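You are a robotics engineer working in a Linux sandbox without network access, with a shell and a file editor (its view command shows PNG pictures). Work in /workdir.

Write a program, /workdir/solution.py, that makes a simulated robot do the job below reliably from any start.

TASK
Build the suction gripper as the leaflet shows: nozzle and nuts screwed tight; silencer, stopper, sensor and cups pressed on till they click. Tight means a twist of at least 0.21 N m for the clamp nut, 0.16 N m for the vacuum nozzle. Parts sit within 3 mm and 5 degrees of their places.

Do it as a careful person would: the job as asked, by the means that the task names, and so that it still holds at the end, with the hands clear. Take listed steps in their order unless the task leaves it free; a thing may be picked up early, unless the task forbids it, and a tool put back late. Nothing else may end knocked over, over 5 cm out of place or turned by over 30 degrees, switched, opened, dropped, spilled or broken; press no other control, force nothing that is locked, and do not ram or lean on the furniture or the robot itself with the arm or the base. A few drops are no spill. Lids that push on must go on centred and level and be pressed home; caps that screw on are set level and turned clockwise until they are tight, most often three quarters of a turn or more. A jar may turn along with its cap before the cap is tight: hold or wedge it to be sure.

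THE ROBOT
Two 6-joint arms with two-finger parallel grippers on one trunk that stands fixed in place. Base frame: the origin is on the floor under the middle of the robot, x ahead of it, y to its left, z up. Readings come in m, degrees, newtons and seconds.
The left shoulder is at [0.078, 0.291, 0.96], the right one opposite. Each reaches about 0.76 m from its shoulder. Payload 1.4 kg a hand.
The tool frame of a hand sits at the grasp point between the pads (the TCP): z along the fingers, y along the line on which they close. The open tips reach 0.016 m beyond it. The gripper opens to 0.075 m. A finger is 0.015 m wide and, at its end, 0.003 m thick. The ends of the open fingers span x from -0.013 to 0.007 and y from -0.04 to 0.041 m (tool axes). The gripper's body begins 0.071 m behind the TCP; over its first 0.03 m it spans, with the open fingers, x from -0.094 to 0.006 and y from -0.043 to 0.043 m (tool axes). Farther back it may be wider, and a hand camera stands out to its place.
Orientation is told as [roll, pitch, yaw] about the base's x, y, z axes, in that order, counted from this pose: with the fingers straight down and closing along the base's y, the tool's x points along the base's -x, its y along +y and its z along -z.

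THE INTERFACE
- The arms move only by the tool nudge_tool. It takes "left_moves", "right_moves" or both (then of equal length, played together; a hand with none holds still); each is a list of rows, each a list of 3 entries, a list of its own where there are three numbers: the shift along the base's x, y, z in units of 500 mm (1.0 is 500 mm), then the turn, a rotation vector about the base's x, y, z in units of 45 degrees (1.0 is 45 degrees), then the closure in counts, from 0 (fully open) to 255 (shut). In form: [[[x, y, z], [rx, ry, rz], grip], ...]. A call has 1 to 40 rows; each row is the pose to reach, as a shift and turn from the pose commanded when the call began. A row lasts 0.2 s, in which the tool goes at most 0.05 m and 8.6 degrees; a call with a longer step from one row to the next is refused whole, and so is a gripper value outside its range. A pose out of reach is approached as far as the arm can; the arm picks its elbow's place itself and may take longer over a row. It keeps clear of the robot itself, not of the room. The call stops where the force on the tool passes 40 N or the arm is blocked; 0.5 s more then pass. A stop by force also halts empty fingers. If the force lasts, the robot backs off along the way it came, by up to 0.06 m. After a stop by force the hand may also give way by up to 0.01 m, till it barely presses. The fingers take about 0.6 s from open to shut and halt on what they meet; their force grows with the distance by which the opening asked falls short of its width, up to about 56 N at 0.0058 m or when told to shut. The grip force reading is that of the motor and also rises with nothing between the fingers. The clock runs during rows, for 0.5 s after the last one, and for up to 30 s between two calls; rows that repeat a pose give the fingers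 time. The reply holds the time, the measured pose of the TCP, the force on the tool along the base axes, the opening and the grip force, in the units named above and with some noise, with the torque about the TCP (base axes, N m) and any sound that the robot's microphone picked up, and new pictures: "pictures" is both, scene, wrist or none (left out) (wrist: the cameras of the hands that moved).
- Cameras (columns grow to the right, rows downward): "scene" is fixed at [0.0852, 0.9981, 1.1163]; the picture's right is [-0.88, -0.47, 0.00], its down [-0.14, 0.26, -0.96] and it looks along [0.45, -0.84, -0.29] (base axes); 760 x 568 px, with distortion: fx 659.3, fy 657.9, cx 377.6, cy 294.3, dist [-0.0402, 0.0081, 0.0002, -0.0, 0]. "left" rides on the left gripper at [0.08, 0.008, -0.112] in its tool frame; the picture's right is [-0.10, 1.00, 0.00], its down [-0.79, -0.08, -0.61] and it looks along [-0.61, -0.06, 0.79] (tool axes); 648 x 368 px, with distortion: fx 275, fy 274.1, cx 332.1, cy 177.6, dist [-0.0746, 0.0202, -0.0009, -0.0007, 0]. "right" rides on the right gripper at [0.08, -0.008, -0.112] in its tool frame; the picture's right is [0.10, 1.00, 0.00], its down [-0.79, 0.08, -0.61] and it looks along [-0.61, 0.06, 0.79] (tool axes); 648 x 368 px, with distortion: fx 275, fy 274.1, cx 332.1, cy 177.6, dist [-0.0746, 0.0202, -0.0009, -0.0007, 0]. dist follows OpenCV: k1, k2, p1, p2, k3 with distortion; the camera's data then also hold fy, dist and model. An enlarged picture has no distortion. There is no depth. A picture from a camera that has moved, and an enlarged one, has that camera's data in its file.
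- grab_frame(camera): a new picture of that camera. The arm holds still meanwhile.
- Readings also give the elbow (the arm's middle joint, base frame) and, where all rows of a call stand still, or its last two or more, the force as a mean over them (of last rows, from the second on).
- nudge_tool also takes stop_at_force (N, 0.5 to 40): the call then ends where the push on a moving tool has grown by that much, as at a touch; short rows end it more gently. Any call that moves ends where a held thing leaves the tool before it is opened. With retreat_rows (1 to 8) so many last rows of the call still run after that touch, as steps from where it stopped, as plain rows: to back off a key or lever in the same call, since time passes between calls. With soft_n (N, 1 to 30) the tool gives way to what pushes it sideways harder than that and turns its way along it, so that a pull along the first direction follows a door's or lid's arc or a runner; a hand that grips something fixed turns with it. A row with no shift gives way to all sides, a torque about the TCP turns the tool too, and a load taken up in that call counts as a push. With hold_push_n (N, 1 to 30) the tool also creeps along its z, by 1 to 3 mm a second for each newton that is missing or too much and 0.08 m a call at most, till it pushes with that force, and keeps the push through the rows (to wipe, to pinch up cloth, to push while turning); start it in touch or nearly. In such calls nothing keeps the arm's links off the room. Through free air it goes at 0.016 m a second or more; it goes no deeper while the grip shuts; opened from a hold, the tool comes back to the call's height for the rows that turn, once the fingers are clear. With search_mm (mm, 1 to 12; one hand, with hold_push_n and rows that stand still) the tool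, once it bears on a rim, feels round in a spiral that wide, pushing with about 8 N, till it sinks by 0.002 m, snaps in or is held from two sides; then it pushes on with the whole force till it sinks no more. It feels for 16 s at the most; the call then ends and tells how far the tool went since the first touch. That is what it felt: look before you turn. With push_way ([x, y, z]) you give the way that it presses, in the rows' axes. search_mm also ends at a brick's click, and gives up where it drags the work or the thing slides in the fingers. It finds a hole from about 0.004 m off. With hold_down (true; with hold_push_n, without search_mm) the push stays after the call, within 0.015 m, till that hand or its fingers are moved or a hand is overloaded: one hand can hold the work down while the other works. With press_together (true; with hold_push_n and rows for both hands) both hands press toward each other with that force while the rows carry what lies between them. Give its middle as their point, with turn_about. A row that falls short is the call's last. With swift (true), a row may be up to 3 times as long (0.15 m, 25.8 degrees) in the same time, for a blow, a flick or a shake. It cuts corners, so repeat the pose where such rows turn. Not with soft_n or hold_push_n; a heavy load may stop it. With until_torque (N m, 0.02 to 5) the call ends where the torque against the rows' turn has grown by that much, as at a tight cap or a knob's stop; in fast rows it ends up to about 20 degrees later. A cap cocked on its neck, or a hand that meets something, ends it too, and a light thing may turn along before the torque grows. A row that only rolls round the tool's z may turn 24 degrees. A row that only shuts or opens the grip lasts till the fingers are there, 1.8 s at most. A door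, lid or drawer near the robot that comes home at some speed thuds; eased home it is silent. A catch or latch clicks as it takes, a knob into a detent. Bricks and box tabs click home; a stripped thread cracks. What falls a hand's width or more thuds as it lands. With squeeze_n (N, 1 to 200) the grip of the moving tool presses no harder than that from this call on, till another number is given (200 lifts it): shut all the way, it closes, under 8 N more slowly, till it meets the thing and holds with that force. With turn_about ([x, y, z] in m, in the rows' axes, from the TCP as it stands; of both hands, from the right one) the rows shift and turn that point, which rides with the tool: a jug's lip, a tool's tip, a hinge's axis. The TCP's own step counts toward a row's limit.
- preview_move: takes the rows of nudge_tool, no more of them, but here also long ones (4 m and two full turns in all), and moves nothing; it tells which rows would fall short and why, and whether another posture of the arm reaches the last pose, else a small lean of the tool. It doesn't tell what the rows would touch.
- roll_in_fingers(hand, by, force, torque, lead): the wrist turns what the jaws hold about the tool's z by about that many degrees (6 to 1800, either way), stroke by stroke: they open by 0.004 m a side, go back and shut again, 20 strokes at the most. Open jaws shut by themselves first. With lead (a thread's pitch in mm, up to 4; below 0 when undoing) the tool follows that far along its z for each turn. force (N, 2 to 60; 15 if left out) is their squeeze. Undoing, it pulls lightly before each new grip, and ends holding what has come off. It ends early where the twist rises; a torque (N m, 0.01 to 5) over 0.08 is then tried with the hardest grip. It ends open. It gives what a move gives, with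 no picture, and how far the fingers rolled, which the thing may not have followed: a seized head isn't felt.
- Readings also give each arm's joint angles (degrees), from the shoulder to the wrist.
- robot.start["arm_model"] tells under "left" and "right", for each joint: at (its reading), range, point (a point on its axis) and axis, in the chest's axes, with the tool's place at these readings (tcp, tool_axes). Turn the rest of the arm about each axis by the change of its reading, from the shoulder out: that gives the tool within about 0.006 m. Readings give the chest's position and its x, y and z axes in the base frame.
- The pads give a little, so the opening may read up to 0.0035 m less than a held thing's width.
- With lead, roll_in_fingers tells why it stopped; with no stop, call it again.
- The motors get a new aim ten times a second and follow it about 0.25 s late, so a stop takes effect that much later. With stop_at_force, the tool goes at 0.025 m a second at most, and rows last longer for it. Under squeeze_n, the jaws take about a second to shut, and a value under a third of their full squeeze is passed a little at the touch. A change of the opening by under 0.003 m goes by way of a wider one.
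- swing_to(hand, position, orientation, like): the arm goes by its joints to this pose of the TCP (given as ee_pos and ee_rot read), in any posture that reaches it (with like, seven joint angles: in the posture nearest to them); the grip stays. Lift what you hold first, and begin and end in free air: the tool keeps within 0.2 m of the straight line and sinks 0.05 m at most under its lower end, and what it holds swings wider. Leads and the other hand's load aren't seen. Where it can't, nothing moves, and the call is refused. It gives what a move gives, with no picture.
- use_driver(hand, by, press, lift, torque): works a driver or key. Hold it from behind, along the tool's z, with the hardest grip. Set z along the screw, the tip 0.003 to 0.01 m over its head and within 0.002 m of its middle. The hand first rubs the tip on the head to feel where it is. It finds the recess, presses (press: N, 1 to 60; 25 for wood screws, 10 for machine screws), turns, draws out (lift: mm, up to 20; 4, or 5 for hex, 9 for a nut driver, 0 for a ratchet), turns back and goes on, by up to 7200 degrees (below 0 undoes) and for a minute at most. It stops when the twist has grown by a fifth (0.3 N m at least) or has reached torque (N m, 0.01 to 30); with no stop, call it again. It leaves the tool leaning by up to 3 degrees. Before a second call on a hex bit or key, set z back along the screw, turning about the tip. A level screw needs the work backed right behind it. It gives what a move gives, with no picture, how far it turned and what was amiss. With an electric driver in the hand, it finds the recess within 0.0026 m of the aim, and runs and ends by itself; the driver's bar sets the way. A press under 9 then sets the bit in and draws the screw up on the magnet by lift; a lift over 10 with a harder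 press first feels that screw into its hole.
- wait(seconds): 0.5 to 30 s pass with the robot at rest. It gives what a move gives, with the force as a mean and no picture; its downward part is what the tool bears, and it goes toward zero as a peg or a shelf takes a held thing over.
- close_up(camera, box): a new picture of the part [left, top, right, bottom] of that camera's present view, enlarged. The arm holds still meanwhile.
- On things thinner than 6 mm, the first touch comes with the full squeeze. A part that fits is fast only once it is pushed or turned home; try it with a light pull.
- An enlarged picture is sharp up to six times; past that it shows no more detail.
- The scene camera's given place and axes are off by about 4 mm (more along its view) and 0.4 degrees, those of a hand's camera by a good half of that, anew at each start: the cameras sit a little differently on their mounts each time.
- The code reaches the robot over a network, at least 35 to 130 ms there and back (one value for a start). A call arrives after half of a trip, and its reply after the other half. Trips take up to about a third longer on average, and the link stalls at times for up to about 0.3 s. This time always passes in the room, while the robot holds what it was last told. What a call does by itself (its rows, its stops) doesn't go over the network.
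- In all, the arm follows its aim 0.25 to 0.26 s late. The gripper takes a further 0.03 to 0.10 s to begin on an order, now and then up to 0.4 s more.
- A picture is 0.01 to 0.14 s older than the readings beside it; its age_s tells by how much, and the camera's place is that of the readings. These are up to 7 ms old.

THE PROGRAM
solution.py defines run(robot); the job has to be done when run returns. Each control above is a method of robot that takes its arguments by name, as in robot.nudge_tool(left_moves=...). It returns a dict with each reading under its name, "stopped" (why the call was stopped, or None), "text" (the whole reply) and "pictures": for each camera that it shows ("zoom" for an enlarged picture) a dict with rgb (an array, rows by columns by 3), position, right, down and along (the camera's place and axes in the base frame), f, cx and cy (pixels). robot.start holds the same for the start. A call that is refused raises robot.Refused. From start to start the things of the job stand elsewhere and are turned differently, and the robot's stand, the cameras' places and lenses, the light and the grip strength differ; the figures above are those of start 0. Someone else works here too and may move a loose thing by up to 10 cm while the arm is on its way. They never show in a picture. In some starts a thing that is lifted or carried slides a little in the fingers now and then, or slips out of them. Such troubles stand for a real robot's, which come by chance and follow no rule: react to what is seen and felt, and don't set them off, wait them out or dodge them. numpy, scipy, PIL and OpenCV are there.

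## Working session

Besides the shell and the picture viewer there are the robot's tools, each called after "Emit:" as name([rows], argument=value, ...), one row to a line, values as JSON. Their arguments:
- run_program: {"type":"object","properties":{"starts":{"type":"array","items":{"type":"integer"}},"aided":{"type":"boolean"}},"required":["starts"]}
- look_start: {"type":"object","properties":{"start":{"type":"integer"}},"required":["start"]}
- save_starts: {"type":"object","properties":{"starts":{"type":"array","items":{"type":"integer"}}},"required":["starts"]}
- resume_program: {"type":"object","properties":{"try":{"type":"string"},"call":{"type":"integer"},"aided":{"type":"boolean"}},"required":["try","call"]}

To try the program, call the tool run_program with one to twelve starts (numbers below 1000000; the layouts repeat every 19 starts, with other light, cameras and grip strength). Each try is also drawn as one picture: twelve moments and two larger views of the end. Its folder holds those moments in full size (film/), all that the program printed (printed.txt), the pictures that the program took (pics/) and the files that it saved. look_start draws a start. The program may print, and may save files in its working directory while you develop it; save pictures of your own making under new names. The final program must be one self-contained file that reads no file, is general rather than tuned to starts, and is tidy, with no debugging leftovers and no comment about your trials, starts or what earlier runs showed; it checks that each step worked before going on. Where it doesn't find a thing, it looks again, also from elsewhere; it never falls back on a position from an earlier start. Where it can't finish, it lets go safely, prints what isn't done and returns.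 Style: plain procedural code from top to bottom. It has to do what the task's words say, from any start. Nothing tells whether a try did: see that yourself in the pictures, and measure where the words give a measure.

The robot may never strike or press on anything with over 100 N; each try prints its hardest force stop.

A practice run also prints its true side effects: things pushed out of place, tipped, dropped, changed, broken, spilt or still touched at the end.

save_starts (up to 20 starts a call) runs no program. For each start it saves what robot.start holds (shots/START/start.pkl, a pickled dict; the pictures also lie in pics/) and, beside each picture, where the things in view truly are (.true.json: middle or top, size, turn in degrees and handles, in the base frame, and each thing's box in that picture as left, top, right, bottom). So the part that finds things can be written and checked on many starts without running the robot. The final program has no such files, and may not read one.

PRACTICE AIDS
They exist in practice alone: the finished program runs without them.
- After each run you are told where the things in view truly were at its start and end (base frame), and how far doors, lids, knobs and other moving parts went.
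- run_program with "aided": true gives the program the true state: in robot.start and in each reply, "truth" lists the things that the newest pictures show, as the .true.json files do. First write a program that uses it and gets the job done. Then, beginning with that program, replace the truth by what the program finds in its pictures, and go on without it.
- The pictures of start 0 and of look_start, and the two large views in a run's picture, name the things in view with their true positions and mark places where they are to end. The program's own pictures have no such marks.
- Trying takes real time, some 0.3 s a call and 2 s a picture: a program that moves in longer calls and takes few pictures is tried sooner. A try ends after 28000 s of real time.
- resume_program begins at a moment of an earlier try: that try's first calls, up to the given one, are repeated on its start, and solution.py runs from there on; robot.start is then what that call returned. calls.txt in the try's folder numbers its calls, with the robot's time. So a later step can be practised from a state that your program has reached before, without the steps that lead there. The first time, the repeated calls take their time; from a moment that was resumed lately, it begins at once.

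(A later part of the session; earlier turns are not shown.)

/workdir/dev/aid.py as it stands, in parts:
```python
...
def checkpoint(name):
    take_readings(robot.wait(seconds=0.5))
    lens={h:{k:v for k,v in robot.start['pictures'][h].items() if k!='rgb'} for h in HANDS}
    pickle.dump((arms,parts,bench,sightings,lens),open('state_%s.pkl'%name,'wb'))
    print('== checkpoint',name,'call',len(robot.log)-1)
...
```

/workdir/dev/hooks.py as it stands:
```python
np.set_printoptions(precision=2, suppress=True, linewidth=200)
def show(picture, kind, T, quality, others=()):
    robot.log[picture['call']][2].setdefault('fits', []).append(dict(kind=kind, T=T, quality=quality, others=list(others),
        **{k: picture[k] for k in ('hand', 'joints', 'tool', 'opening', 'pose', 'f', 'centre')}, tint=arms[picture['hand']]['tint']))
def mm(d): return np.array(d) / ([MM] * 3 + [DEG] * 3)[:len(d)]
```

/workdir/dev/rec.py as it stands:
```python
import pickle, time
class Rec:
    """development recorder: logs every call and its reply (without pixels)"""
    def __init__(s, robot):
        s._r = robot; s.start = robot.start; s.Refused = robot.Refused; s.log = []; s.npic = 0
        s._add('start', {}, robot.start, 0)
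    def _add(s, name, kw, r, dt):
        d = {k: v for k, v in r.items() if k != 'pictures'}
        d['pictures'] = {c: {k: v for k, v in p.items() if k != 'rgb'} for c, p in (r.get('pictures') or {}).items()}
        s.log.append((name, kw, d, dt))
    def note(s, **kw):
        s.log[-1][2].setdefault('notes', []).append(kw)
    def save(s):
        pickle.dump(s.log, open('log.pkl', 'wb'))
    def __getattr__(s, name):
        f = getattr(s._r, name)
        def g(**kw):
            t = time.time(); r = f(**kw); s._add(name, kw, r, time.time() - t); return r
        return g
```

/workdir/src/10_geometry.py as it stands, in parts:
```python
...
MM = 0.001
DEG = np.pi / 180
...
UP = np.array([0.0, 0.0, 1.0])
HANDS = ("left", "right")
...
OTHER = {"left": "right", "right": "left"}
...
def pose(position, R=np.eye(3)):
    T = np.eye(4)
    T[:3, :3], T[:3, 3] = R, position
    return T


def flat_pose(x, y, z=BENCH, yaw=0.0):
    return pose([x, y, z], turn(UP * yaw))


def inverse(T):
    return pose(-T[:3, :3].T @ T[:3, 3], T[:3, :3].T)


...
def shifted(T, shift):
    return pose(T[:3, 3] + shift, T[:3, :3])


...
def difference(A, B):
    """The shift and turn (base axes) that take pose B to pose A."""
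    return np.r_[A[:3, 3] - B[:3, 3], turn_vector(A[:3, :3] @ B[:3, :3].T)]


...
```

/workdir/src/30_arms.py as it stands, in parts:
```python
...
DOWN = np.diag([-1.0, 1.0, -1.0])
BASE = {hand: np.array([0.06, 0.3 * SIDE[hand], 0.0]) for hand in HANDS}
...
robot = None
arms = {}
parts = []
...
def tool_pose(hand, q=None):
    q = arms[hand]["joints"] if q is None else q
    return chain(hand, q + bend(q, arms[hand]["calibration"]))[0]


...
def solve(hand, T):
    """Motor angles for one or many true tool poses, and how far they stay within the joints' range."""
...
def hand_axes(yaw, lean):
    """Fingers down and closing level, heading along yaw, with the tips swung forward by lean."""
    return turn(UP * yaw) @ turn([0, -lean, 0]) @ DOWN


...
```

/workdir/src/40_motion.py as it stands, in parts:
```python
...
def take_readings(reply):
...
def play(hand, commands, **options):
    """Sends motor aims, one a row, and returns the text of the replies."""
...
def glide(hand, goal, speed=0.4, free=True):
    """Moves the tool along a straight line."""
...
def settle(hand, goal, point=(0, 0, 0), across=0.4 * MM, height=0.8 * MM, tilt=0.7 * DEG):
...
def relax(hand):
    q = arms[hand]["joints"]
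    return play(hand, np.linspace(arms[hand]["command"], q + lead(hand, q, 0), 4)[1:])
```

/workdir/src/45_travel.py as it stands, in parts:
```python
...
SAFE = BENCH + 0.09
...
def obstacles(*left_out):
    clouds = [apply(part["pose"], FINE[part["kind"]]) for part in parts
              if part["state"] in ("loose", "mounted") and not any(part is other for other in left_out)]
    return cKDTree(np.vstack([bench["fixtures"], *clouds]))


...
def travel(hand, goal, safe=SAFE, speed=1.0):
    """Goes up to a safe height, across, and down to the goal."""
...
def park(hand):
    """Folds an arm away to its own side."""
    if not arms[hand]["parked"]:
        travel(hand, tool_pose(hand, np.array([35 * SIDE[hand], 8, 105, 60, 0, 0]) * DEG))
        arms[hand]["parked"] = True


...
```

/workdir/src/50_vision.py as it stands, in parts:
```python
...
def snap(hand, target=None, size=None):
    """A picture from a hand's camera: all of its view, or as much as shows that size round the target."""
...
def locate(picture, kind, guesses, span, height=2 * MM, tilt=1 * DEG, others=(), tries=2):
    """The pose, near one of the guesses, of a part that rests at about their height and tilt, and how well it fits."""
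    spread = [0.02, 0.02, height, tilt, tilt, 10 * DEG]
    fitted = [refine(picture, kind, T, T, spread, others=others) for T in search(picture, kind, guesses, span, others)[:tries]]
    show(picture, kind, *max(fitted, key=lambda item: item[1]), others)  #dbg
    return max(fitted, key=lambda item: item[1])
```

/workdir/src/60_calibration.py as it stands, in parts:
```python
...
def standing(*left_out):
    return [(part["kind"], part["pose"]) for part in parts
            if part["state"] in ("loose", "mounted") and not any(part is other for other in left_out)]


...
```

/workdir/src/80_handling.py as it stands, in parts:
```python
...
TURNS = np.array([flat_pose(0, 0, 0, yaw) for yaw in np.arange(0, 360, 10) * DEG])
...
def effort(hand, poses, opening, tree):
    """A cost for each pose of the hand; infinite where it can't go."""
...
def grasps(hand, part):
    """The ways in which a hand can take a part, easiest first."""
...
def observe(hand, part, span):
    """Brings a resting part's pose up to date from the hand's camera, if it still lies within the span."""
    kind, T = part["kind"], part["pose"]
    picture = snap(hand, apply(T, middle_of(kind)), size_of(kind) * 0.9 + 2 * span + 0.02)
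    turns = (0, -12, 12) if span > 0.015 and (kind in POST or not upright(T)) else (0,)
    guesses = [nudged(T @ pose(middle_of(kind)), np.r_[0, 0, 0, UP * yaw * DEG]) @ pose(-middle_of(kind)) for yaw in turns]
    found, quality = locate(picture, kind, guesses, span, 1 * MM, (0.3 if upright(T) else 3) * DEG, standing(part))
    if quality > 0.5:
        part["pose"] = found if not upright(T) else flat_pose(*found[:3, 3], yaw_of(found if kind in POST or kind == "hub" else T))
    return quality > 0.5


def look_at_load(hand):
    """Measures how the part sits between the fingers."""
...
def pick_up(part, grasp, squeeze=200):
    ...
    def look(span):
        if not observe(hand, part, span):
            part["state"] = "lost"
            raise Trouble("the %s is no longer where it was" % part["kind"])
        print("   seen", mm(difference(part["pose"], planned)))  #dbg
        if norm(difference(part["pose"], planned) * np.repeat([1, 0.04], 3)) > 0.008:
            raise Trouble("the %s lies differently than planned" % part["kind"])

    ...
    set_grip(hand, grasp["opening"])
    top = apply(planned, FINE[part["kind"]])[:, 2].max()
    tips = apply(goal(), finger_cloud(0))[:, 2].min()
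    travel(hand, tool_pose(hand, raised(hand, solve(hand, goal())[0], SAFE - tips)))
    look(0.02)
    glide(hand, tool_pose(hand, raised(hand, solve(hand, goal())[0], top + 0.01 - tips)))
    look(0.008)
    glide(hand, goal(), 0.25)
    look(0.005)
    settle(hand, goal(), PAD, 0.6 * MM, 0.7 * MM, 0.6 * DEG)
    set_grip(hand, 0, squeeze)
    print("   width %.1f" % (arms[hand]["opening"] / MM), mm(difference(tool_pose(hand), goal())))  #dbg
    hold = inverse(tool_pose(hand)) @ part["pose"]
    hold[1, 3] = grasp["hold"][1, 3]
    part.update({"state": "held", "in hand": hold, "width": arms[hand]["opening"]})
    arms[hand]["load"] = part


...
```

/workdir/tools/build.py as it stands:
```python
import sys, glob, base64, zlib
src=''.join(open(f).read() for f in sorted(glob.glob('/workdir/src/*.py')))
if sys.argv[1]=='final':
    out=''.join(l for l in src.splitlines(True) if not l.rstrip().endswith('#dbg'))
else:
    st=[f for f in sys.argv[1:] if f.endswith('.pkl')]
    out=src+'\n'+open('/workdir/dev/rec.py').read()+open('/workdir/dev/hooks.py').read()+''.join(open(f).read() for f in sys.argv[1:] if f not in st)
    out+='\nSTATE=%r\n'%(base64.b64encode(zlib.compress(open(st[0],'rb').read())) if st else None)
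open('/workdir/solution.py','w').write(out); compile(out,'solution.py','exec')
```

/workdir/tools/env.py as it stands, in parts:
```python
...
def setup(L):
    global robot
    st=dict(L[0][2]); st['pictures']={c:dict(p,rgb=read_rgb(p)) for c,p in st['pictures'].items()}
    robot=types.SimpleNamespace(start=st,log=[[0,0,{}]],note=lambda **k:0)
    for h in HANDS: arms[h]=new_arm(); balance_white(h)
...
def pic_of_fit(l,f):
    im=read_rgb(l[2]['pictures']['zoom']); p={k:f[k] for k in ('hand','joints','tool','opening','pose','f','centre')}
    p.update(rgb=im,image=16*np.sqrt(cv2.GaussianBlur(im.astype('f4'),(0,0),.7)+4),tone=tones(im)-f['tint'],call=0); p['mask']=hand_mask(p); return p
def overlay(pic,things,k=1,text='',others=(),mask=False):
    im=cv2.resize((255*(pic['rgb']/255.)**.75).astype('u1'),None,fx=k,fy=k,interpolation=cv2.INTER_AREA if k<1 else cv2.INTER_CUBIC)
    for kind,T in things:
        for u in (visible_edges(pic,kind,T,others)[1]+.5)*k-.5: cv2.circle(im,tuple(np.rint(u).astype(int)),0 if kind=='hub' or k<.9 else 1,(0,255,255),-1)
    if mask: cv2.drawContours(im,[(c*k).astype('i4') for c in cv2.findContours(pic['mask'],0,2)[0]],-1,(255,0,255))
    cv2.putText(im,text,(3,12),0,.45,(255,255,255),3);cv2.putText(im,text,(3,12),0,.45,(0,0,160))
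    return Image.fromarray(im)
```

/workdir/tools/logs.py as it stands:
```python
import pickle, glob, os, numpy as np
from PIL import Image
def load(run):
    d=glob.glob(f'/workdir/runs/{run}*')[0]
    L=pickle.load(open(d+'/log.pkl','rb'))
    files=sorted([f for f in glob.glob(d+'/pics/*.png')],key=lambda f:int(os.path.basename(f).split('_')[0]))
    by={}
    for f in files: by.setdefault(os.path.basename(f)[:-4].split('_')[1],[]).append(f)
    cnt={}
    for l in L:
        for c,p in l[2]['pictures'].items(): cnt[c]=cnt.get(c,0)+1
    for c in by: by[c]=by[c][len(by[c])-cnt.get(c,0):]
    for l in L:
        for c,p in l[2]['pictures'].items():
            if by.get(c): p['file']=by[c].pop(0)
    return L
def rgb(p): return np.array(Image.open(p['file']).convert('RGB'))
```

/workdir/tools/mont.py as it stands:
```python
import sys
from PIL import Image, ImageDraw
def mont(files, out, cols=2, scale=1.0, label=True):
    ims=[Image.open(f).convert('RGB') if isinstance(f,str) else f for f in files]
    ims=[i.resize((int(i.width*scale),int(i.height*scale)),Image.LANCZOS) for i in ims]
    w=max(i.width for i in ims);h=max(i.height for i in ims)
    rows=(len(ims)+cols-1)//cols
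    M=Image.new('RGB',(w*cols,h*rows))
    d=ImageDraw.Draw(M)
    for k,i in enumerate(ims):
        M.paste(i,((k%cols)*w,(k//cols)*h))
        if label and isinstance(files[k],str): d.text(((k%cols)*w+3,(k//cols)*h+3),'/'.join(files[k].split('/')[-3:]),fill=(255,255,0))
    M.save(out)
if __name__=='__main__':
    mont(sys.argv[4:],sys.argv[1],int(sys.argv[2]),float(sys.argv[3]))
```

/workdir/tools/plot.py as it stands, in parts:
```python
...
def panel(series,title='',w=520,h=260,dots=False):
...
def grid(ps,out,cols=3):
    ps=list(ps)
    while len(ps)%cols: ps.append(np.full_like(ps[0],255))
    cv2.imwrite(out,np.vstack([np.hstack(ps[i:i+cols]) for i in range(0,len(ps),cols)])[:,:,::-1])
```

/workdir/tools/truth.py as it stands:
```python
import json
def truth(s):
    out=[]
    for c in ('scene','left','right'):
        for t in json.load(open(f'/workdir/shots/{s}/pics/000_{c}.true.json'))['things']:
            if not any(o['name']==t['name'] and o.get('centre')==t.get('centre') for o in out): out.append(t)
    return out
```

```bash
cd /workdir && cat > tools/fits.py <<'E'
# usage: fits.py run first last [cols] [scale] [maxq] ; shows the fits made on pictures between two calls
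exec(open('/workdir/tools/env.py').read())
ims=[]
a=sys.argv[1:]; cols=int(a[3]) if len(a)>3 else 3; k=float(a[4]) if len(a)>4 else .66; maxq=float(a[5]) if len(a)>5 else 9
for run in a[0].split(','):
    L=load_log(run)
    for i,l in enumerate(L):
        if not int(a[1])%len(L)<=i<=int(a[2]) or 'zoom' not in l[2]['pictures']: continue
        F=l[2].get('fits')
        if F and min(f['quality'] for f in F)<maxq:
            p=pic_of_fit(l,F[0]); ims.append(overlay(p,[(f['kind'],f['T']) for f in F[-4:]],k,'%d '%i+' '.join('%s %.2f'%(f['kind'],f['quality']) for f in F[-4:]),F[-1]['others']))
        elif not F and maxq==9:
            im=cv2.resize(read_rgb(l[2]['pictures']['zoom']),None,fx=k,fy=k); im=im[:int(372*k),:int(648*k)].copy(); cv2.putText(im,str(i),(3,12),0,.45,(0,0,255)); ims.append(Image.fromarray(im))
print(len(ims)); mont(ims[:cols*int(3.3/k)],'/tmp/m.png',cols)
E
python3 tools/fits.py 009_start3,009_start6 41 99
```

```text
9
```

View /tmp/m.png

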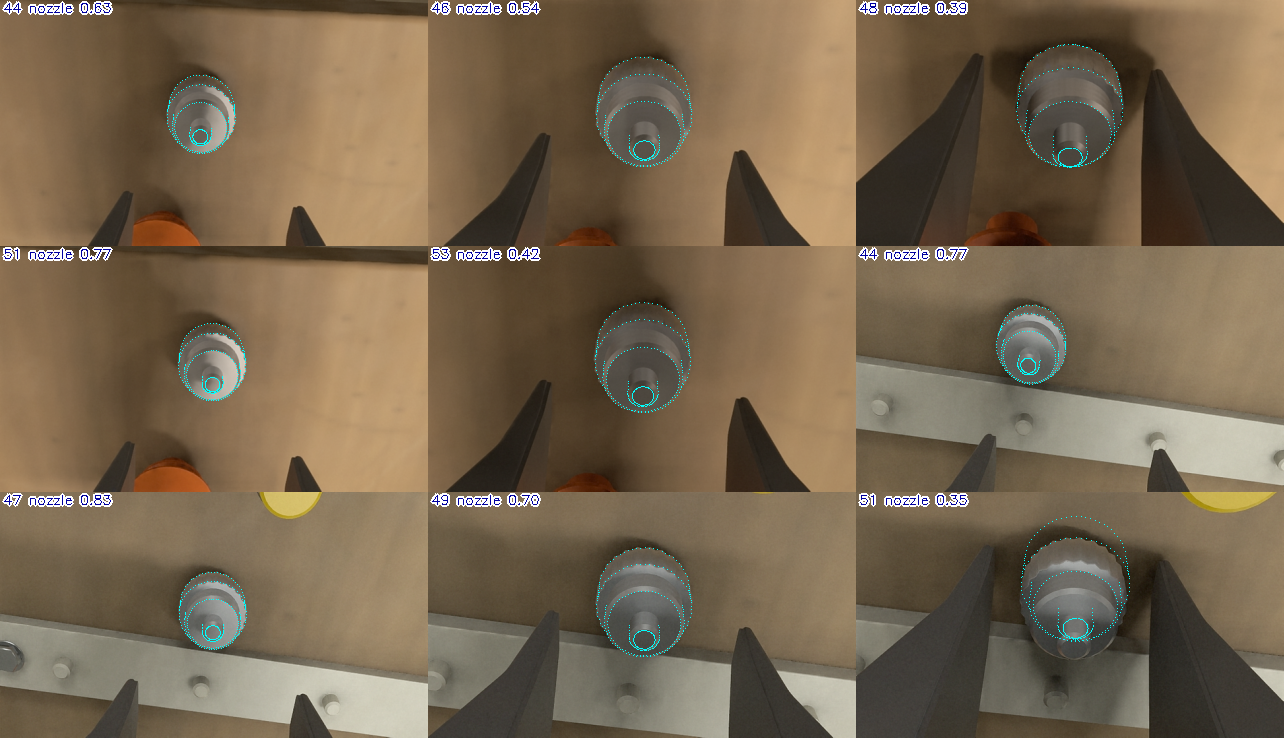

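```bash
cd /workdir && python3 - <<'E'
s=open('src/80_handling.py').read()
s=s.replace("    look(0.005)\n","").replace("quality > 0.5","quality > 0.35")
open('src/80_handling.py','w').write(s)
E
cat >> dev/aid.py <<'E'
def rd(h,tag=''):
    r=[l[2] for l in robot.log if 'left_ee_pos' in l[2]][-1]
    p=arms[h]['load']; T=tool_pose(h)@p['in hand'] if p else tool_pose(h)@pose([0,0,0],DOWN)
    X=inverse(parts[0]['pose'])@T
    print(tag,'at',X[:3,3]/MM,'tilt',X[:2,2]/DEG,'F',np.array(r[h+'_ft_force']),'Tz',r[h+'_ft_torque'][2],'w %.1f'%(r[h+'_grip_width']/MM),{k:v for k,v in r.items() if 'sound' in k or 'heard' in k})
def see_hub(h,target=None,size=.2):
    hub=parts[0]; p=arms[h]['load']
    pic=snap(h,hub['pose'][:3,3] if target is None else target,size)
    oth=standing(hub)+([(p['kind'],tool_pose(h)@p['in hand'])] if p else [])
    T,q=locate(pic,'hub',[hub['pose']@flat_pose(0,0,0,a*DEG) for a in (-10,0,10)],.02,.005,1*DEG,oth)
    print('   hub %.2f'%q,mm(difference(T,hub['pose']))); hub['pose']=T
def scene(X,z=6):
    pc=SCENE; R=np.c_[pc['right'],pc['down'],pc['along']]; x=R.T@(X-pc['position']); u=x[:2]/x[2]*pc['f']+[pc['cx'],pc['cy']]; w=np.array([380,284])/z; u=np.clip(u,w,[760,568]-w)
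    robot.close_up(camera='scene',box=np.rint(np.r_[u-w,u+w]).astype(int).tolist())
E
cat > dev/e1.py <<'E'
def experiment(resumed):
    global SCENE; SCENE=robot.grab_frame(camera='scene')['pictures']['scene']
    part=[p for p in parts if p['kind']=='nozzle'][0]
    G=grasps('right',part)
    g=[g for g in G if g['lean']==0][0]; h='right'
    pick_up(part,g)
    look_at_load(h)
    glide(h,shifted(tool_pose(h),UP*.03)); look_at_load(h)
    poses=parts[0]['pose']@pose([0,0,.023])@TURNS@inverse(part['in hand'])
    k=effort(h,poses,.035,obstacles(part)).argmin()
    goal=lambda z:parts[0]['pose']@pose([0,0,z*MM])@TURNS[k]@inverse(part['in hand'])
    travel(h,goal(45)); rd(h,'hover'); see_hub(h); look_at_load(h)
    glide(h,goal(26),.25); rd(h); see_hub(h); settle(h,goal(25),part['in hand'][:3,3]); rd(h,'settled'); see_hub(h)
    checkpoint('over')
    for z in (22,19,16,13,10):
        glide(h,goal(z),.2,False); rd(h,z)
    look_at_load(h); scene(parts[0]['pose'][:3,3]); relax(h); rd(h,'relaxed')
    checkpoint('on')
    for i in range(2):
        r=take_readings(robot.roll_in_fingers(hand=h,by=360,lead=2,torque=0.2)); print(r['text'][:900 if i==0 else 300]); rd(h); see_hub(h); scene(parts[0]['pose'][:3,3])
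E
python3 tools/build.py dev/aid.py dev/e1.py runs/009_start3/state_cal.pkl; sed -n 38,44p runs/009_start3/calls.txt
```

```text
38 85.7 s close_up
39 90.9 s nudge_tool
40 91.0 s close_up
41 93.2 s wait
42 94.7 s nudge_tool
43 97.7 s nudge_tool
44 97.8 s close_up
```

Emit:
resume_program(try="009_start3", call=41)

```text
start 3: the program ran to its end; ended at 212 s after 52 calls; force stops 0; side effects: grip ejector is still touched; picture: runs/010_start3/film.png
truly, at the start (base frame, m): hub plate middle [0.437, -0.034, 0.759], turned -110.0 degrees; long arm middle [0.608, 0.114, 0.76], turned 106.0 degrees; long arm middle [0.509, 0.321, 0.76], turned 13.0 degrees; short arm middle [0.464, 0.203, 0.76], turned 58.0 degrees; short arm middle [0.3, 0.316, 0.76], turned 15.0 degrees; clamp nut middle [0.295, 0.18, 0.747], turned 59.0 degrees; suction cup middle [0.467, -0.421, 0.753], turned 137.0 degrees; clamp nut middle [0.467, -0.197, 0.747], turned 173.0 degrees; suction cup middle [0.604, -0.548, 0.753], turned -129.0 degrees; clamp nut middle [0.264, -0.155, 0.747], turned -110.0 degrees; suction cup middle [0.604, -0.102, 0.753], turned -79.0 degrees; clamp nut middle [0.283, 0.033, 0.747], turned 98.0 degrees; suction cup middle [0.33, -0.317, 0.753], turned -104.0 degrees; vacuum nozzle middle [0.268, -0.3, 0.757], turned 86.0 degrees; silencer middle [0.631, -0.285, 0.752], turned 147.0 degrees; sheet sensor middle [0.575, -0.012, 0.769], turned -79.0 degrees
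truly, at the end (base frame, m): hub plate middle [0.44, -0.035, 0.759], turned -110.0 degrees; long arm middle [0.608, 0.114, 0.76], turned 106.0 degrees; long arm middle [0.509, 0.321, 0.76], turned 13.0 degrees; short arm middle [0.464, 0.203, 0.76], turned 58.0 degrees; short arm middle [0.3, 0.316, 0.76], turned 15.0 degrees; clamp nut middle [0.295, 0.18, 0.747], turned 59.0 degrees; suction cup middle [0.467, -0.421, 0.753], turned 137.0 degrees; clamp nut middle [0.467, -0.197, 0.747], turned 173.0 degrees; suction cup middle [0.604, -0.548, 0.753], turned -129.0 degrees; clamp nut middle [0.264, -0.155, 0.747], turned -110.0 degrees; suction cup middle [0.604, -0.102, 0.753], turned -79.0 degrees; clamp nut middle [0.283, 0.033, 0.747], turned 98.0 degrees; suction cup middle [0.33, -0.317, 0.753], turned -104.0 degrees; vacuum nozzle middle [0.438, -0.041, 0.775], turned 42.0 degrees; silencer middle [0.631, -0.285, 0.752], turned 147.0 degrees; sheet sensor middle [0.575, -0.012, 0.769], turned -79.0 degrees
0.25  -2.88  -0.03   1.97  -0.4 ]
   in hand 0.37 [ 0.99  0.24 -0.35  0.16  0.1   0.02]
   in hand 0.39 [ 0.02 -0.06 -0.28  0.11 -0.33  0.02]
hover at [-0.07 -1.8  43.71] tilt [-0.01  0.38] F [-2.4 -1.8 -1.2] Tz -0.09 w 26.6 {}
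   hub 0.90 [-0.38 -0.85  0.35 -0.04 -0.04  0.07]
   in hand 0.52 [ 0.18 -0.02 -0.04  0.05  0.3   0.01]
 at [ 0.82 -2.36 23.63] tilt [-0.37  0.38] F [ 1.6  0.6 -0.7] Tz 0.0 w 26.6 {}
   hub 0.88 [ 0.12  0.47  0.11  0.08 -0.14 -0.03]
settled at [ 0.17 -0.29 24.92] tilt [-0.18  0.13] F [ 1.6  0.8 -0.1] Tz 0.02 w 26.6 {}
   hub 0.89 [-0.14  0.55 -0.09  0.06  0.09  0.04]
== checkpoint over call 37
22 at [-0.49  0.62 23.16] tilt [ 0.04 -0.14] F [1.1 0.8 0. ] Tz 0.0 w 26.6 {}
19 at [-0.03 -0.05 19.5 ] tilt [ 0.11 -0.17] F [0.4 0.3 0.2] Tz -0.02 w 26.6 {}
16 at [-0.21 -0.26 18.37] tilt [ 0.17 -0.04] F [0.8 0.2 0.9] Tz 0.01 w 26.6 {}
13 at [-0.18  0.09 18.25] tilt [0.05 0.01] F [0.4 1.  1.7] Tz -0.01 w 26.6 {}
10 at [-0.37 -0.08 18.14] tilt [ 0.06 -0.02] F [5.3 4.3 2.6] Tz 0.01 w 26.6 {}
   in hand 0.54 [ 0.17 -0.01 -0.08 -0.05  0.32 -0.01]
relaxed at [ 0.03 -0.43 18.65] tilt [-0.26  0.23] F [-1.2  0.4 -0.2] Tz 0.0 w 26.6 {}
== checkpoint on call 46
t: 185.3
left_ee_pos: [0.2985, 0.4676, 0.9381]
left_ee_rot: [0.1, -7.4, 35.2]
left_ft_force: [1.1, -1.0, 0.5]
left_ft_torque: [-0.02, -0.01, 0.0]
left_grip_width: 0.0751
left_gripper_force: 0.2
left_joint angles: [-35.1, 7.7, 0.0, 105.1, 59.9, 90.1, 0.1]
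left_elbow: [0.1049, 0.3319, 1.2222]
right_ee_pos: [0.4374, -0.0301, 0.7695]
right_ee_rot: [-1.2, 1.7, -87.1]
right_ft_force: [6.1, 3.6, 0.5]
right_ft_torque: [-0.05, 0.08, 0.04]
right_grip_width: 0.027
right_gripper_force: 13.2
right_joint angles: [30.0, 49.9, 0.0, 82.7, 47.7, 88.0, 117.1]
right_elbow: [0.2521, -0.189, 1.13]
chest position: [0.0, 0.0, 0.9601]
chest axes: [[1.0, 0.0, 0.0], [0.0, 1.0, 0.0], [0.0, 0.0, 1.0]]
fingers rolled: 103.0
strokes: 5
stopped: the arm has no room for the strokes
 at [-0.37  2.14 13.05] tilt [-0.94  0.81] F [6.1 3.6 0.5] Tz 0.04 w 27.0 {}
   hub 0.85 [ 2.26 -0.92 -0.01 -0.17 -0.   -0.23]
t: 211.7
left_ee_pos: [0.2985, 0.4676, 0.9382]
left_ee_rot: [0.1, -7.4, 35.2]
left_ft_force: [-0.3, 0.5, -0.4]
left_ft_torque: [0.01, -0.03, -0.02]
left_grip_width: 0.0751
left_gripper_force: 0.0
left_joint angles: [-35.1, 7.7, 0.0, 105.1, 59.9, 90.1, 0.1]
left_elbow: [0.1049, 0.3319, 1.2222]
right_
 at [-1.43  0.34 13.22] tilt [-1.44  1.64] F [3.4 3.5 0.5] Tz -0.02 w 27.4 {}
   hub 0.84 [ 1.21  0.16 -0.12 -0.01 -0.06  0.02]
```

```bash
cd /workdir && python3 tools/fits.py 010_start3 15 99; python3 - <<'E'
exec(open('/workdir/tools/env.py').read())
L=load_log('010_start3')
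for i,l in enumerate(L[40:],40):
    r=l[2]
    if 'left_ee_pos' in r: print(i,l[0],r['t'],r['right_joint angles'],r['text'].split('chest axes')[1].split('\n')[1:], [k for k in r if not k.startswith(('left','right','chest'))], '%.1f'%l[3])
print([n['settle'] for l in L for n in l[2].get('notes',[]) if 'settle' in n])
E
head -5 runs/010_start3/printed.txt
```

```text
12
40 nudge_tool 148.7 [34.8, 61.4, 0.0, 59.1, 61.0, 89.3, -2.4] [] ['stopped', 'text', 't', 'pictures', 'notes'] 1.4
41 nudge_tool 150.5 [34.7, 61.6, 0.0, 58.7, 61.3, 89.4, -2.5] [] ['stopped', 'text', 't', 'pictures', 'notes'] 1.5
42 nudge_tool 152.5 [34.8, 61.6, 0.0, 58.7, 61.2, 89.4, -2.4] [] ['stopped', 'text', 't', 'pictures', 'notes'] 1.4
45 nudge_tool 154.0 [34.8, 61.5, 0.0, 58.7, 61.4, 89.4, -2.4] [] ['stopped', 'text', 't', 'pictures', 'notes'] 0.9
46 wait 155.1 [34.8, 61.5, 0.0, 58.7, 61.4, 89.4, -2.4] [] ['stopped', 'text', 't', 'pictures'] 0.8
47 roll_in_fingers 185.3 [30.0, 49.9, 0.0, 82.7, 47.7, 88.0, 117.1] ['fingers rolled: 103.0', 'strokes: 5', 'stopped: the arm has no room for the strokes'] ['stopped', 'text', 't', 'fingers rolled', 'strokes', 'pictures'] 19.6
50 roll_in_fingers 211.7 [30.0, 51.0, 0.0, 80.5, 49.8, 87.8, 117.3] ['fingers rolled: 3.0', 'strokes: 3', 'stopped: the arm has no room for the strokes'] ['stopped', 'text', 't', 'fingers rolled', 'strokes', 'pictures'] 16.0
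[(13, np.float64(28.160709240693514), 0.0006), (4, np.float64(0.8327132883013721), 0.0004)]
   seen [-1.26 -4.68 -0.02  0.    0.    0.  ]
   seen [-1.65 -4.7   0.37  0.    0.    0.  ]
   width 26.6 [-12.68   0.25  -2.88  -0.03   1.97  -0.4 ]
   in hand 0.37 [ 0.99  0.24 -0.35  0.16  0.1   0.02]
   in hand 0.39 [ 0.02 -0.06 -0.28  0.11 -0.33  0.02]
```

View /tmp/m.png

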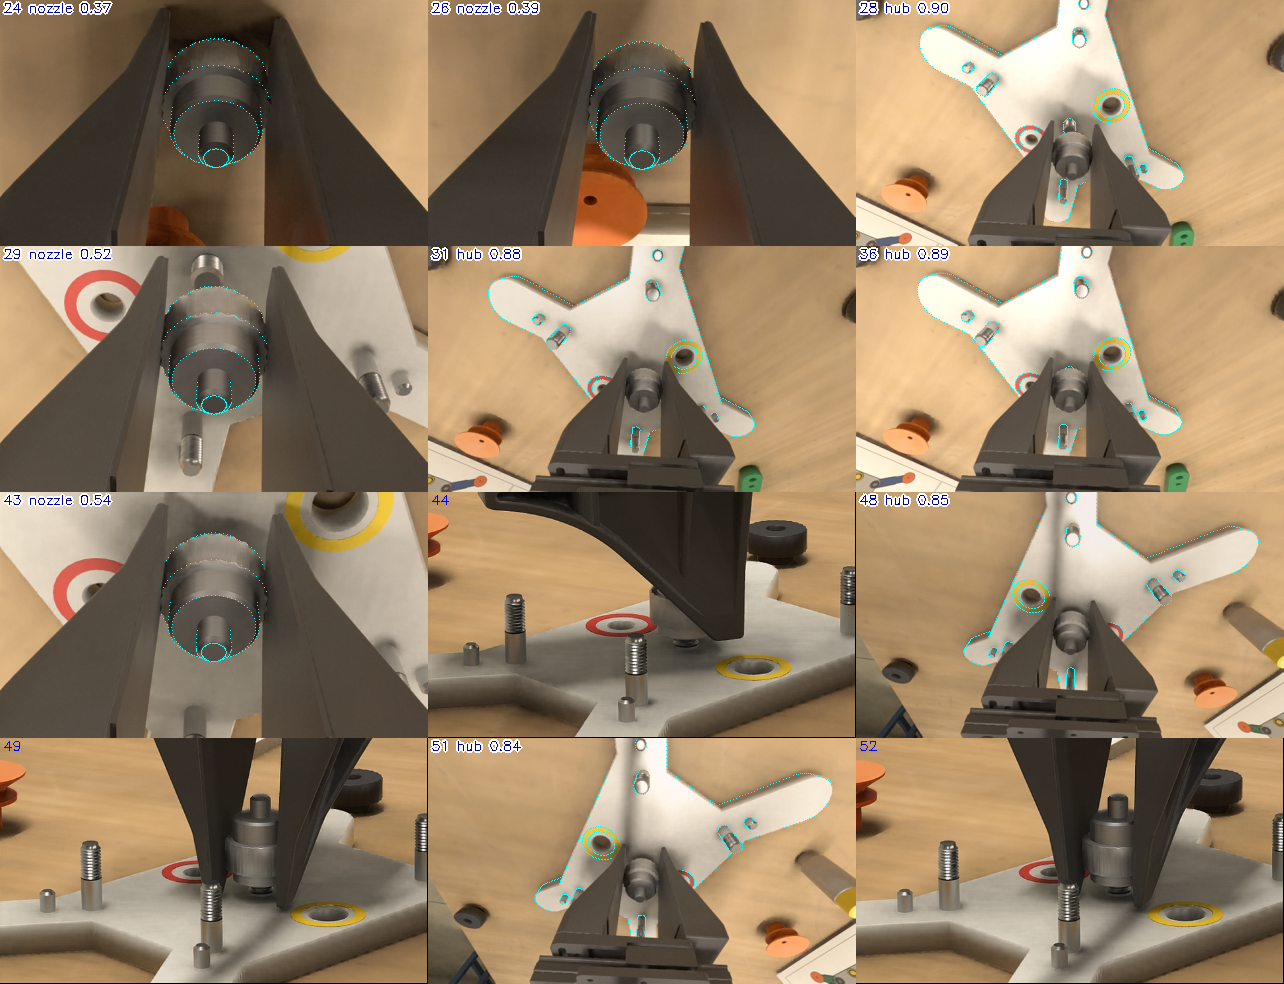

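```bash
cd /workdir && python3 - <<'E'
exec(open('/workdir/tools/env.py').read())
L=load_log('010_start3')
for i,l in enumerate(L[:43]):
    for n in l[2].get('notes',[]):
        if 'cmd' in n: print(i,len(l[1][n['h']+'_moves']),n['q']/DEG,(n['cmd']-n['q'])/DEG,n['T'][:3,3]/MM,l[2]['text'].split('chest axes')[1].split('\n')[1:],'%.1f'%l[3])
E
```

```text
3 2 [ 33.8   -0.98 118.9   37.07   0.7   -1.71] [-0.13 -0.21  0.14 -0.31  0.2  -0.09] [ 326.77 -124.61  927.  ] [] 0.6
4 12 [ -0.09   4.82 132.21  43.27   0.17  -6.01] [-0.22  0.02 -0.16 -0.13  0.41  0.17] [ 267.74 -300.36  845.99] [] 1.3
6 9 [ -1.38  12.31 137.23  31.12   0.39  -4.81] [-0.02 -0.36 -0.13 -0.15  0.19  0.06] [ 265.66 -305.26  798.79] [] 0.9
8 10 [ -1.39  19.98 140.04  20.5    0.43  -4.81] [-0.01 -0.16 -0.35 -0.02  0.16  0.07] [ 264.79 -305.16  759.92] [] 1.0
9 4 [ -1.43  19.84 139.57  20.49   0.5   -4.64] [ 0.03 -0.05  0.14 -0.04  0.08 -0.11] [ 268.93 -305.37  761.17] [] 0.5
10 4 [ -1.39  20.03 140.06  20.76   0.59  -4.81] [-0.01 -0.19 -0.38 -0.25  0.01  0.07] [ 263.45 -304.64  759.95] [] 0.5
11 4 [ -1.41  19.87 139.1   20.47   0.57  -4.5 ] [ 0.01 -0.06  0.54 -0.02  0.01 -0.23] [ 272.5  -305.29  761.91] [] 0.9
12 4 [ -1.3   20.12 140.    20.71   0.54  -4.9 ] [-0.09 -0.28 -0.16 -0.2   0.05  0.11] [ 263.77 -304.43  759.71] [] 0.5
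13 4 [ -1.31  19.81 139.19  20.37   0.52  -4.6 ] [-0.1  -0.04  0.42  0.07  0.06 -0.11] [ 272.43 -304.99  761.88] [] 0.6
14 4 [ -1.37  20.3  140.32  20.58   0.71  -4.82] [-0.05 -0.43 -0.4  -0.02 -0.11  0.02] [ 261.26 -304.15  758.51] [] 0.5
15 4 [ -1.32  19.8  139.31  20.32   0.42  -4.69] [-0.07 -0.17  0.14  0.16  0.1  -0.01] [ 271.73 -305.26  761.64] [] 0.9
16 4 [ -1.37  20.19 140.32  20.82   0.73  -5.02] [-0.05 -0.3  -0.35 -0.22 -0.05  0.24] [ 260.64 -303.94  759.06] [] 0.5
17 4 [ -1.3   19.81 139.24  20.08   0.31  -4.7 ] [-0.09 -0.16  0.12  0.24  0.17  0.14] [ 273.24 -305.5   761.59] [] 0.5
18 4 [ -1.48  20.43 140.34  20.84   0.63  -4.91] [ 0.04 -0.53 -0.23 -0.02  0.15  0.14] [ 259.56 -304.63  758.27] [] 0.5
19 4 [ -1.14  19.82 138.75  20.31   0.42  -4.48] [-0.16 -0.43  0.51 -0.02  0.13 -0.12] [ 276.01 -304.85  762.59] [] 0.6
20 4 [ -1.4   20.09 141.21  20.82   0.8   -5.2 ] [-0.18 -0.21 -0.56 -0.12 -0.07  0.21] [ 254.13 -303.47  758.02] [] 0.9
21 4 [ -1.27  19.29 138.27  19.99   0.52  -4.42] [-0.08  0.31  0.06  0.33 -0.17  0.12] [ 282.82 -305.3   765.19] [] 0.5
22 4 [ -1.48  20.33 141.14  20.86   0.61  -5.11] [ 0.01 -0.02  0.21  0.34  0.03 -0.  ] [ 253.67 -304.38  757.41] [] 0.6
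23 2 [ -1.41  20.31 141.14  20.88   0.5   -5.09] [-0.07  0.    0.21  0.32  0.14 -0.02] [ 253.68 -304.45  757.49] [] 0.8
25 8 [ -1.43  14.19 139.07  28.89   0.5   -5.13] [-0.02 -0.48  0.23  0.1  -0.    0.05] [ 256.08 -304.57  787.05] [] 1.4
27 18 [34.8  60.28 55.43 66.56  0.81  2.1 ] [-0.08 -0.4  -0.24 -0.02 -0.31  0.31] [426.32 -52.92 800.26] [] 2.5
30 7 [34.82 61.24 58.2  62.82  0.61  2.29] [-0.16 -0.61 -0.19 -0.19 -0.1   0.25] [425.21 -54.26 780.48] [] 1.5
32 4 [34.79 61.09 58.18 62.27  0.46  2.51] [-0.09 -0.47 -0.03  0.09  0.03 -0.05] [428.03 -53.41 781.12] [] 1.5
33 4 [34.75 61.13 58.13 62.73  0.49  2.33] [-0.04 -0.49 -0.04 -0.32 -0.02  0.14] [426.63 -54.47 781.41] [] 1.0
34 4 [34.78 61.06 58.11 62.4   0.46  2.51] [-0.08 -0.38 -0.1   0.03  0.03 -0.04] [427.97 -53.48 781.7 ] [] 0.8
35 4 [34.75 61.09 58.09 62.61  0.5   2.43] [-0.05 -0.41 -0.05 -0.15 -0.02  0.03] [427.32 -54.   781.79] [] 1.1
38 6 [34.77 61.21 58.23 62.05  0.51  2.42] [-0.04 -0.31  0.09 -0.19  0.09  0.06] [428.23 -53.21 779.89] [] 1.4
39 6 [34.8  61.2  59.1  61.11  0.52  2.4 ] [-0.07 -0.04 -0.58  0.29  0.07  0.08] [427.43 -53.42 776.21] [] 1.3
40 6 [34.78 61.35 59.08 61.01  0.66  2.41] [-0.05  0.08 -0.38 -0.06 -0.07  0.07] [427.33 -53.2  775.08] [] 1.4
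41 6 [34.75 61.57 58.69 61.3   0.63  2.47] [-0.03  0.13  0.19 -0.8  -0.04  0.01] [427.67 -53.33 774.99] [] 1.5
42 7 [34.79 61.57 58.73 61.25  0.62  2.41] [-0.06  0.41  0.33 -1.2  -0.02  0.07] [427.56 -53.09 774.87] [] 1.4
```

```bash
cd /workdir && cat > dev/e2.py <<'E'
def experiment(resumed):
    rng=np.random.default_rng(1); D=[]
    for h in HANDS:
        park(OTHER[h]); park(h); n=0
        while n<24:
            az=rng.uniform(-.6,.6); r=rng.uniform(.2,.68)
            T=pose(BASE[h]+[r*np.cos(az),r*np.sin(az),.86],hand_axes(az+rng.uniform(-1,1),rng.choice([0,0,.3,.6,.75])))
            q,room=solve(h,T)
            if room<5*DEG: continue
            n+=1; travel(h,T,SAFE+.02); q=arms[h]['joints']; w=rng.choice([-1,1],6); w[1]=-1; row=[]
            for a,b,s in ((q,q+w*4*DEG,w),(q+w*4*DEG,q-w*1*DEG,-w)):
                play(h,list(a+(b-a)*np.array([.2,.4,.6,.75,.87,.95,1,1])[:,None])); row.append(b-arms[h]['joints'])
            rest=(row[0]+row[1])/2; f=np.abs(row[0]-row[1])/2; q=arms[h]['joints']; play(h,[q+rest]); P=[]
            for s in (w,w,-w,-w):
                q0=arms[h]['joints']; p=s*(f*1.3+rng.uniform(0,1,6)*DEG); play(h,[q0+rest,q0+rest+p,q0+rest,q0+rest]); P.append((p,arms[h]['joints']-q0))
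            D.append((h,q,rest,f,np.array(P)))
    pickle.dump(D,open('fr.pkl','wb'))
E
python3 tools/build.py dev/aid.py dev/e2.py
```

```text
(no output)
```

Emit:
run_program(starts=[3,6], aided=true)

```text
start 3: the program ran to its end; ended at 710 s after 391 calls; force stops 0; side effects: none; picture: runs/011_start3/film.png
truly, at the start (base frame, m): hub plate middle [0.437, -0.034, 0.759], turned -110.0 degrees; long arm middle [0.608, 0.114, 0.76], turned 106.0 degrees; long arm middle [0.509, 0.321, 0.76], turned 13.0 degrees; short arm middle [0.464, 0.203, 0.76], turned 58.0 degrees; short arm middle [0.3, 0.316, 0.76], turned 15.0 degrees; clamp nut middle [0.295, 0.18, 0.747], turned 59.0 degrees; suction cup middle [0.467, -0.421, 0.753], turned 137.0 degrees; clamp nut middle [0.467, -0.197, 0.747], turned 173.0 degrees; suction cup middle [0.604, -0.548, 0.753], turned -129.0 degrees; clamp nut middle [0.264, -0.155, 0.747], turned -110.0 degrees; suction cup middle [0.604, -0.102, 0.753], turned -79.0 degrees; clamp nut middle [0.283, 0.033, 0.747], turned 98.0 degrees; suction cup middle [0.33, -0.317, 0.753], turned -104.0 degrees; vacuum nozzle middle [0.268, -0.3, 0.757], turned 86.0 degrees; silencer middle [0.631, -0.285, 0.752], turned 147.0 degrees; sheet sensor middle [0.575, -0.012, 0.769], turned -79.0 degrees
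truly, at the end (base frame, m): hub plate middle [0.437, -0.034, 0.759], turned -110.0 degrees; long arm middle [0.608, 0.114, 0.76], turned 106.0 degrees; long arm middle [0.509, 0.321, 0.76], turned 13.0 degrees; short arm middle [0.464, 0.203, 0.76], turned 58.0 degrees; short arm middle [0.3, 0.316, 0.76], turned 15.0 degrees; clamp nut middle [0.295, 0.18, 0.747], turned 59.0 degrees; suction cup middle [0.467, -0.421, 0.753], turned 137.0 degrees; clamp nut middle [0.467, -0.197, 0.747], turned 173.0 degrees; suction cup middle [0.604, -0.548, 0.753], turned -129.0 degrees; clamp nut middle [0.264, -0.155, 0.747], turned -110.0 degrees; suction cup middle [0.604, -0.102, 0.753], turned -79.0 degrees; clamp nut middle [0.283, 0.033, 0.747], turned 98.0 degrees; suction cup middle [0.33, -0.317, 0.753], turned -104.0 degrees; vacuum nozzle middle [0.268, -0.3, 0.757], turned 86.0 degrees; silencer middle [0.631, -0.285, 0.752], turned 147.0 degrees; sheet sensor middle [0.575, -0.012, 0.769], turned -79.0 degrees

start 6: the program ran to its end; ended at 693 s after 391 calls; force stops 0; side effects: none; picture: runs/011_start6/film.png
truly, at the start (base frame, m): hub plate middle [0.439, 0.013, 0.759], turned -23.0 degrees; long arm middle [0.466, 0.229, 0.76], turned 96.0 degrees; long arm middle [0.263, 0.202, 0.76], turned 76.0 degrees; short arm middle [0.463, 0.457, 0.76], turned 71.0 degrees; short arm middle [0.625, 0.309, 0.76], turned 121.0 degrees; clamp nut middle [0.334, 0.346, 0.747], turned 118.0 degrees; suction cup middle [0.441, -0.362, 0.753], turned -110.0 degrees; clamp nut middle [0.402, 0.182, 0.747], turned 168.0 degrees; suction cup middle [0.649, -0.345, 0.753], turned -35.0 degrees; clamp nut middle [0.385, 0.282, 0.747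], turned 128.0 degrees; suction cup middle [0.431, -0.155, 0.753], turned 149.0 degrees; clamp nut middle [0.296, -0.237, 0.747], turned -175.0 degrees; suction cup middle [0.61, -0.433, 0.753], turned 121.0 degrees; vacuum nozzle middle [0.524, -0.309, 0.757], turned 92.0 degrees; silencer middle [0.275, -0.083, 0.752], turned -145.0 degrees; sheet sensor middle [0.468, -0.296, 0.769], turned 17.0 degrees
truly, at the end (base frame, m): hub plate middle [0.439, 0.013, 0.759], turned -23.0 degrees; long arm middle [0.466, 0.229, 0.76], turned 96.0 degrees; long arm middle [0.263, 0.202, 0.76], turned 76.0 degrees; short arm middle [0.463, 0.457, 0.76], turned 71.0 degrees; short arm middle [0.625, 0.309, 0.76], turned 121.0 degrees; clamp nut middle [0.334, 0.346, 0.747], turned 118.0 degrees; suction cup middle [0.441, -0.362, 0.753], turned -110.0 degrees; clamp nut middle [0.402, 0.182, 0.747], turned 168.0 degrees; suction cup middle [0.649, -0.345, 0.753], turned -35.0 degrees; clamp nut middle [0.385, 0.282, 0.747], turned 128.0 degrees; suction cup middle [0.431, -0.155, 0.753], turned 149.0 degrees; clamp nut middle [0.296, -0.237, 0.747], turned -175.0 degrees; suction cup middle [0.61, -0.433, 0.753], turned 121.0 degrees; vacuum nozzle middle [0.524, -0.309, 0.757], turned 92.0 degrees; silencer middle [0.275, -0.083, 0.752], turned -145.0 degrees; sheet sensor middle [0.468, -0.296, 0.769], turned 17.0 degrees
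```

```bash
cd /workdir && cat > /tmp/t4.py <<'E'
exec(open('/workdir/tools/env.py').read())
from plot import *
sets=[[d for d in pickle.load(open(f'runs/011_start{s}/fr.pkl','rb')) if d[0]==h] for s in (3,6) for h in HANDS]
def loads(q):
    w=0.1+1.5*np.sin(q[1]+q[2]+q[3]); e=w+5.1*np.sin(q[1]+q[2]-13.8*DEG); s=e+8.4*np.sin(q[1])
    return np.abs([s,s,e,w,np.sin(q[4]),q[5]])
P=[]
for j in range(6):
    P.append(panel([([loads(d[1])[j] for d in S],[d[3][j]/DEG for d in S]) for S in sets],'f j%d'%j,430,190,True))
    P.append(panel([([loads(d[1])[j] for d in S],[d[2][j]/DEG for d in S]) for S in sets],'rest j%d'%j,430,190,True))
    P.append(panel([([(abs(p[0][j])-1.5*d[3][j])/DEG for d in S for p in d[4]],[p[1][j]*np.sign(p[0][j])/DEG for d in S for p in d[4]]) for S in sets],'pulse-1.5f j%d'%j,430,190,True))
grid(P,'/tmp/m.png')
E
python3 /tmp/t4.py
```

```text
(no output)
```

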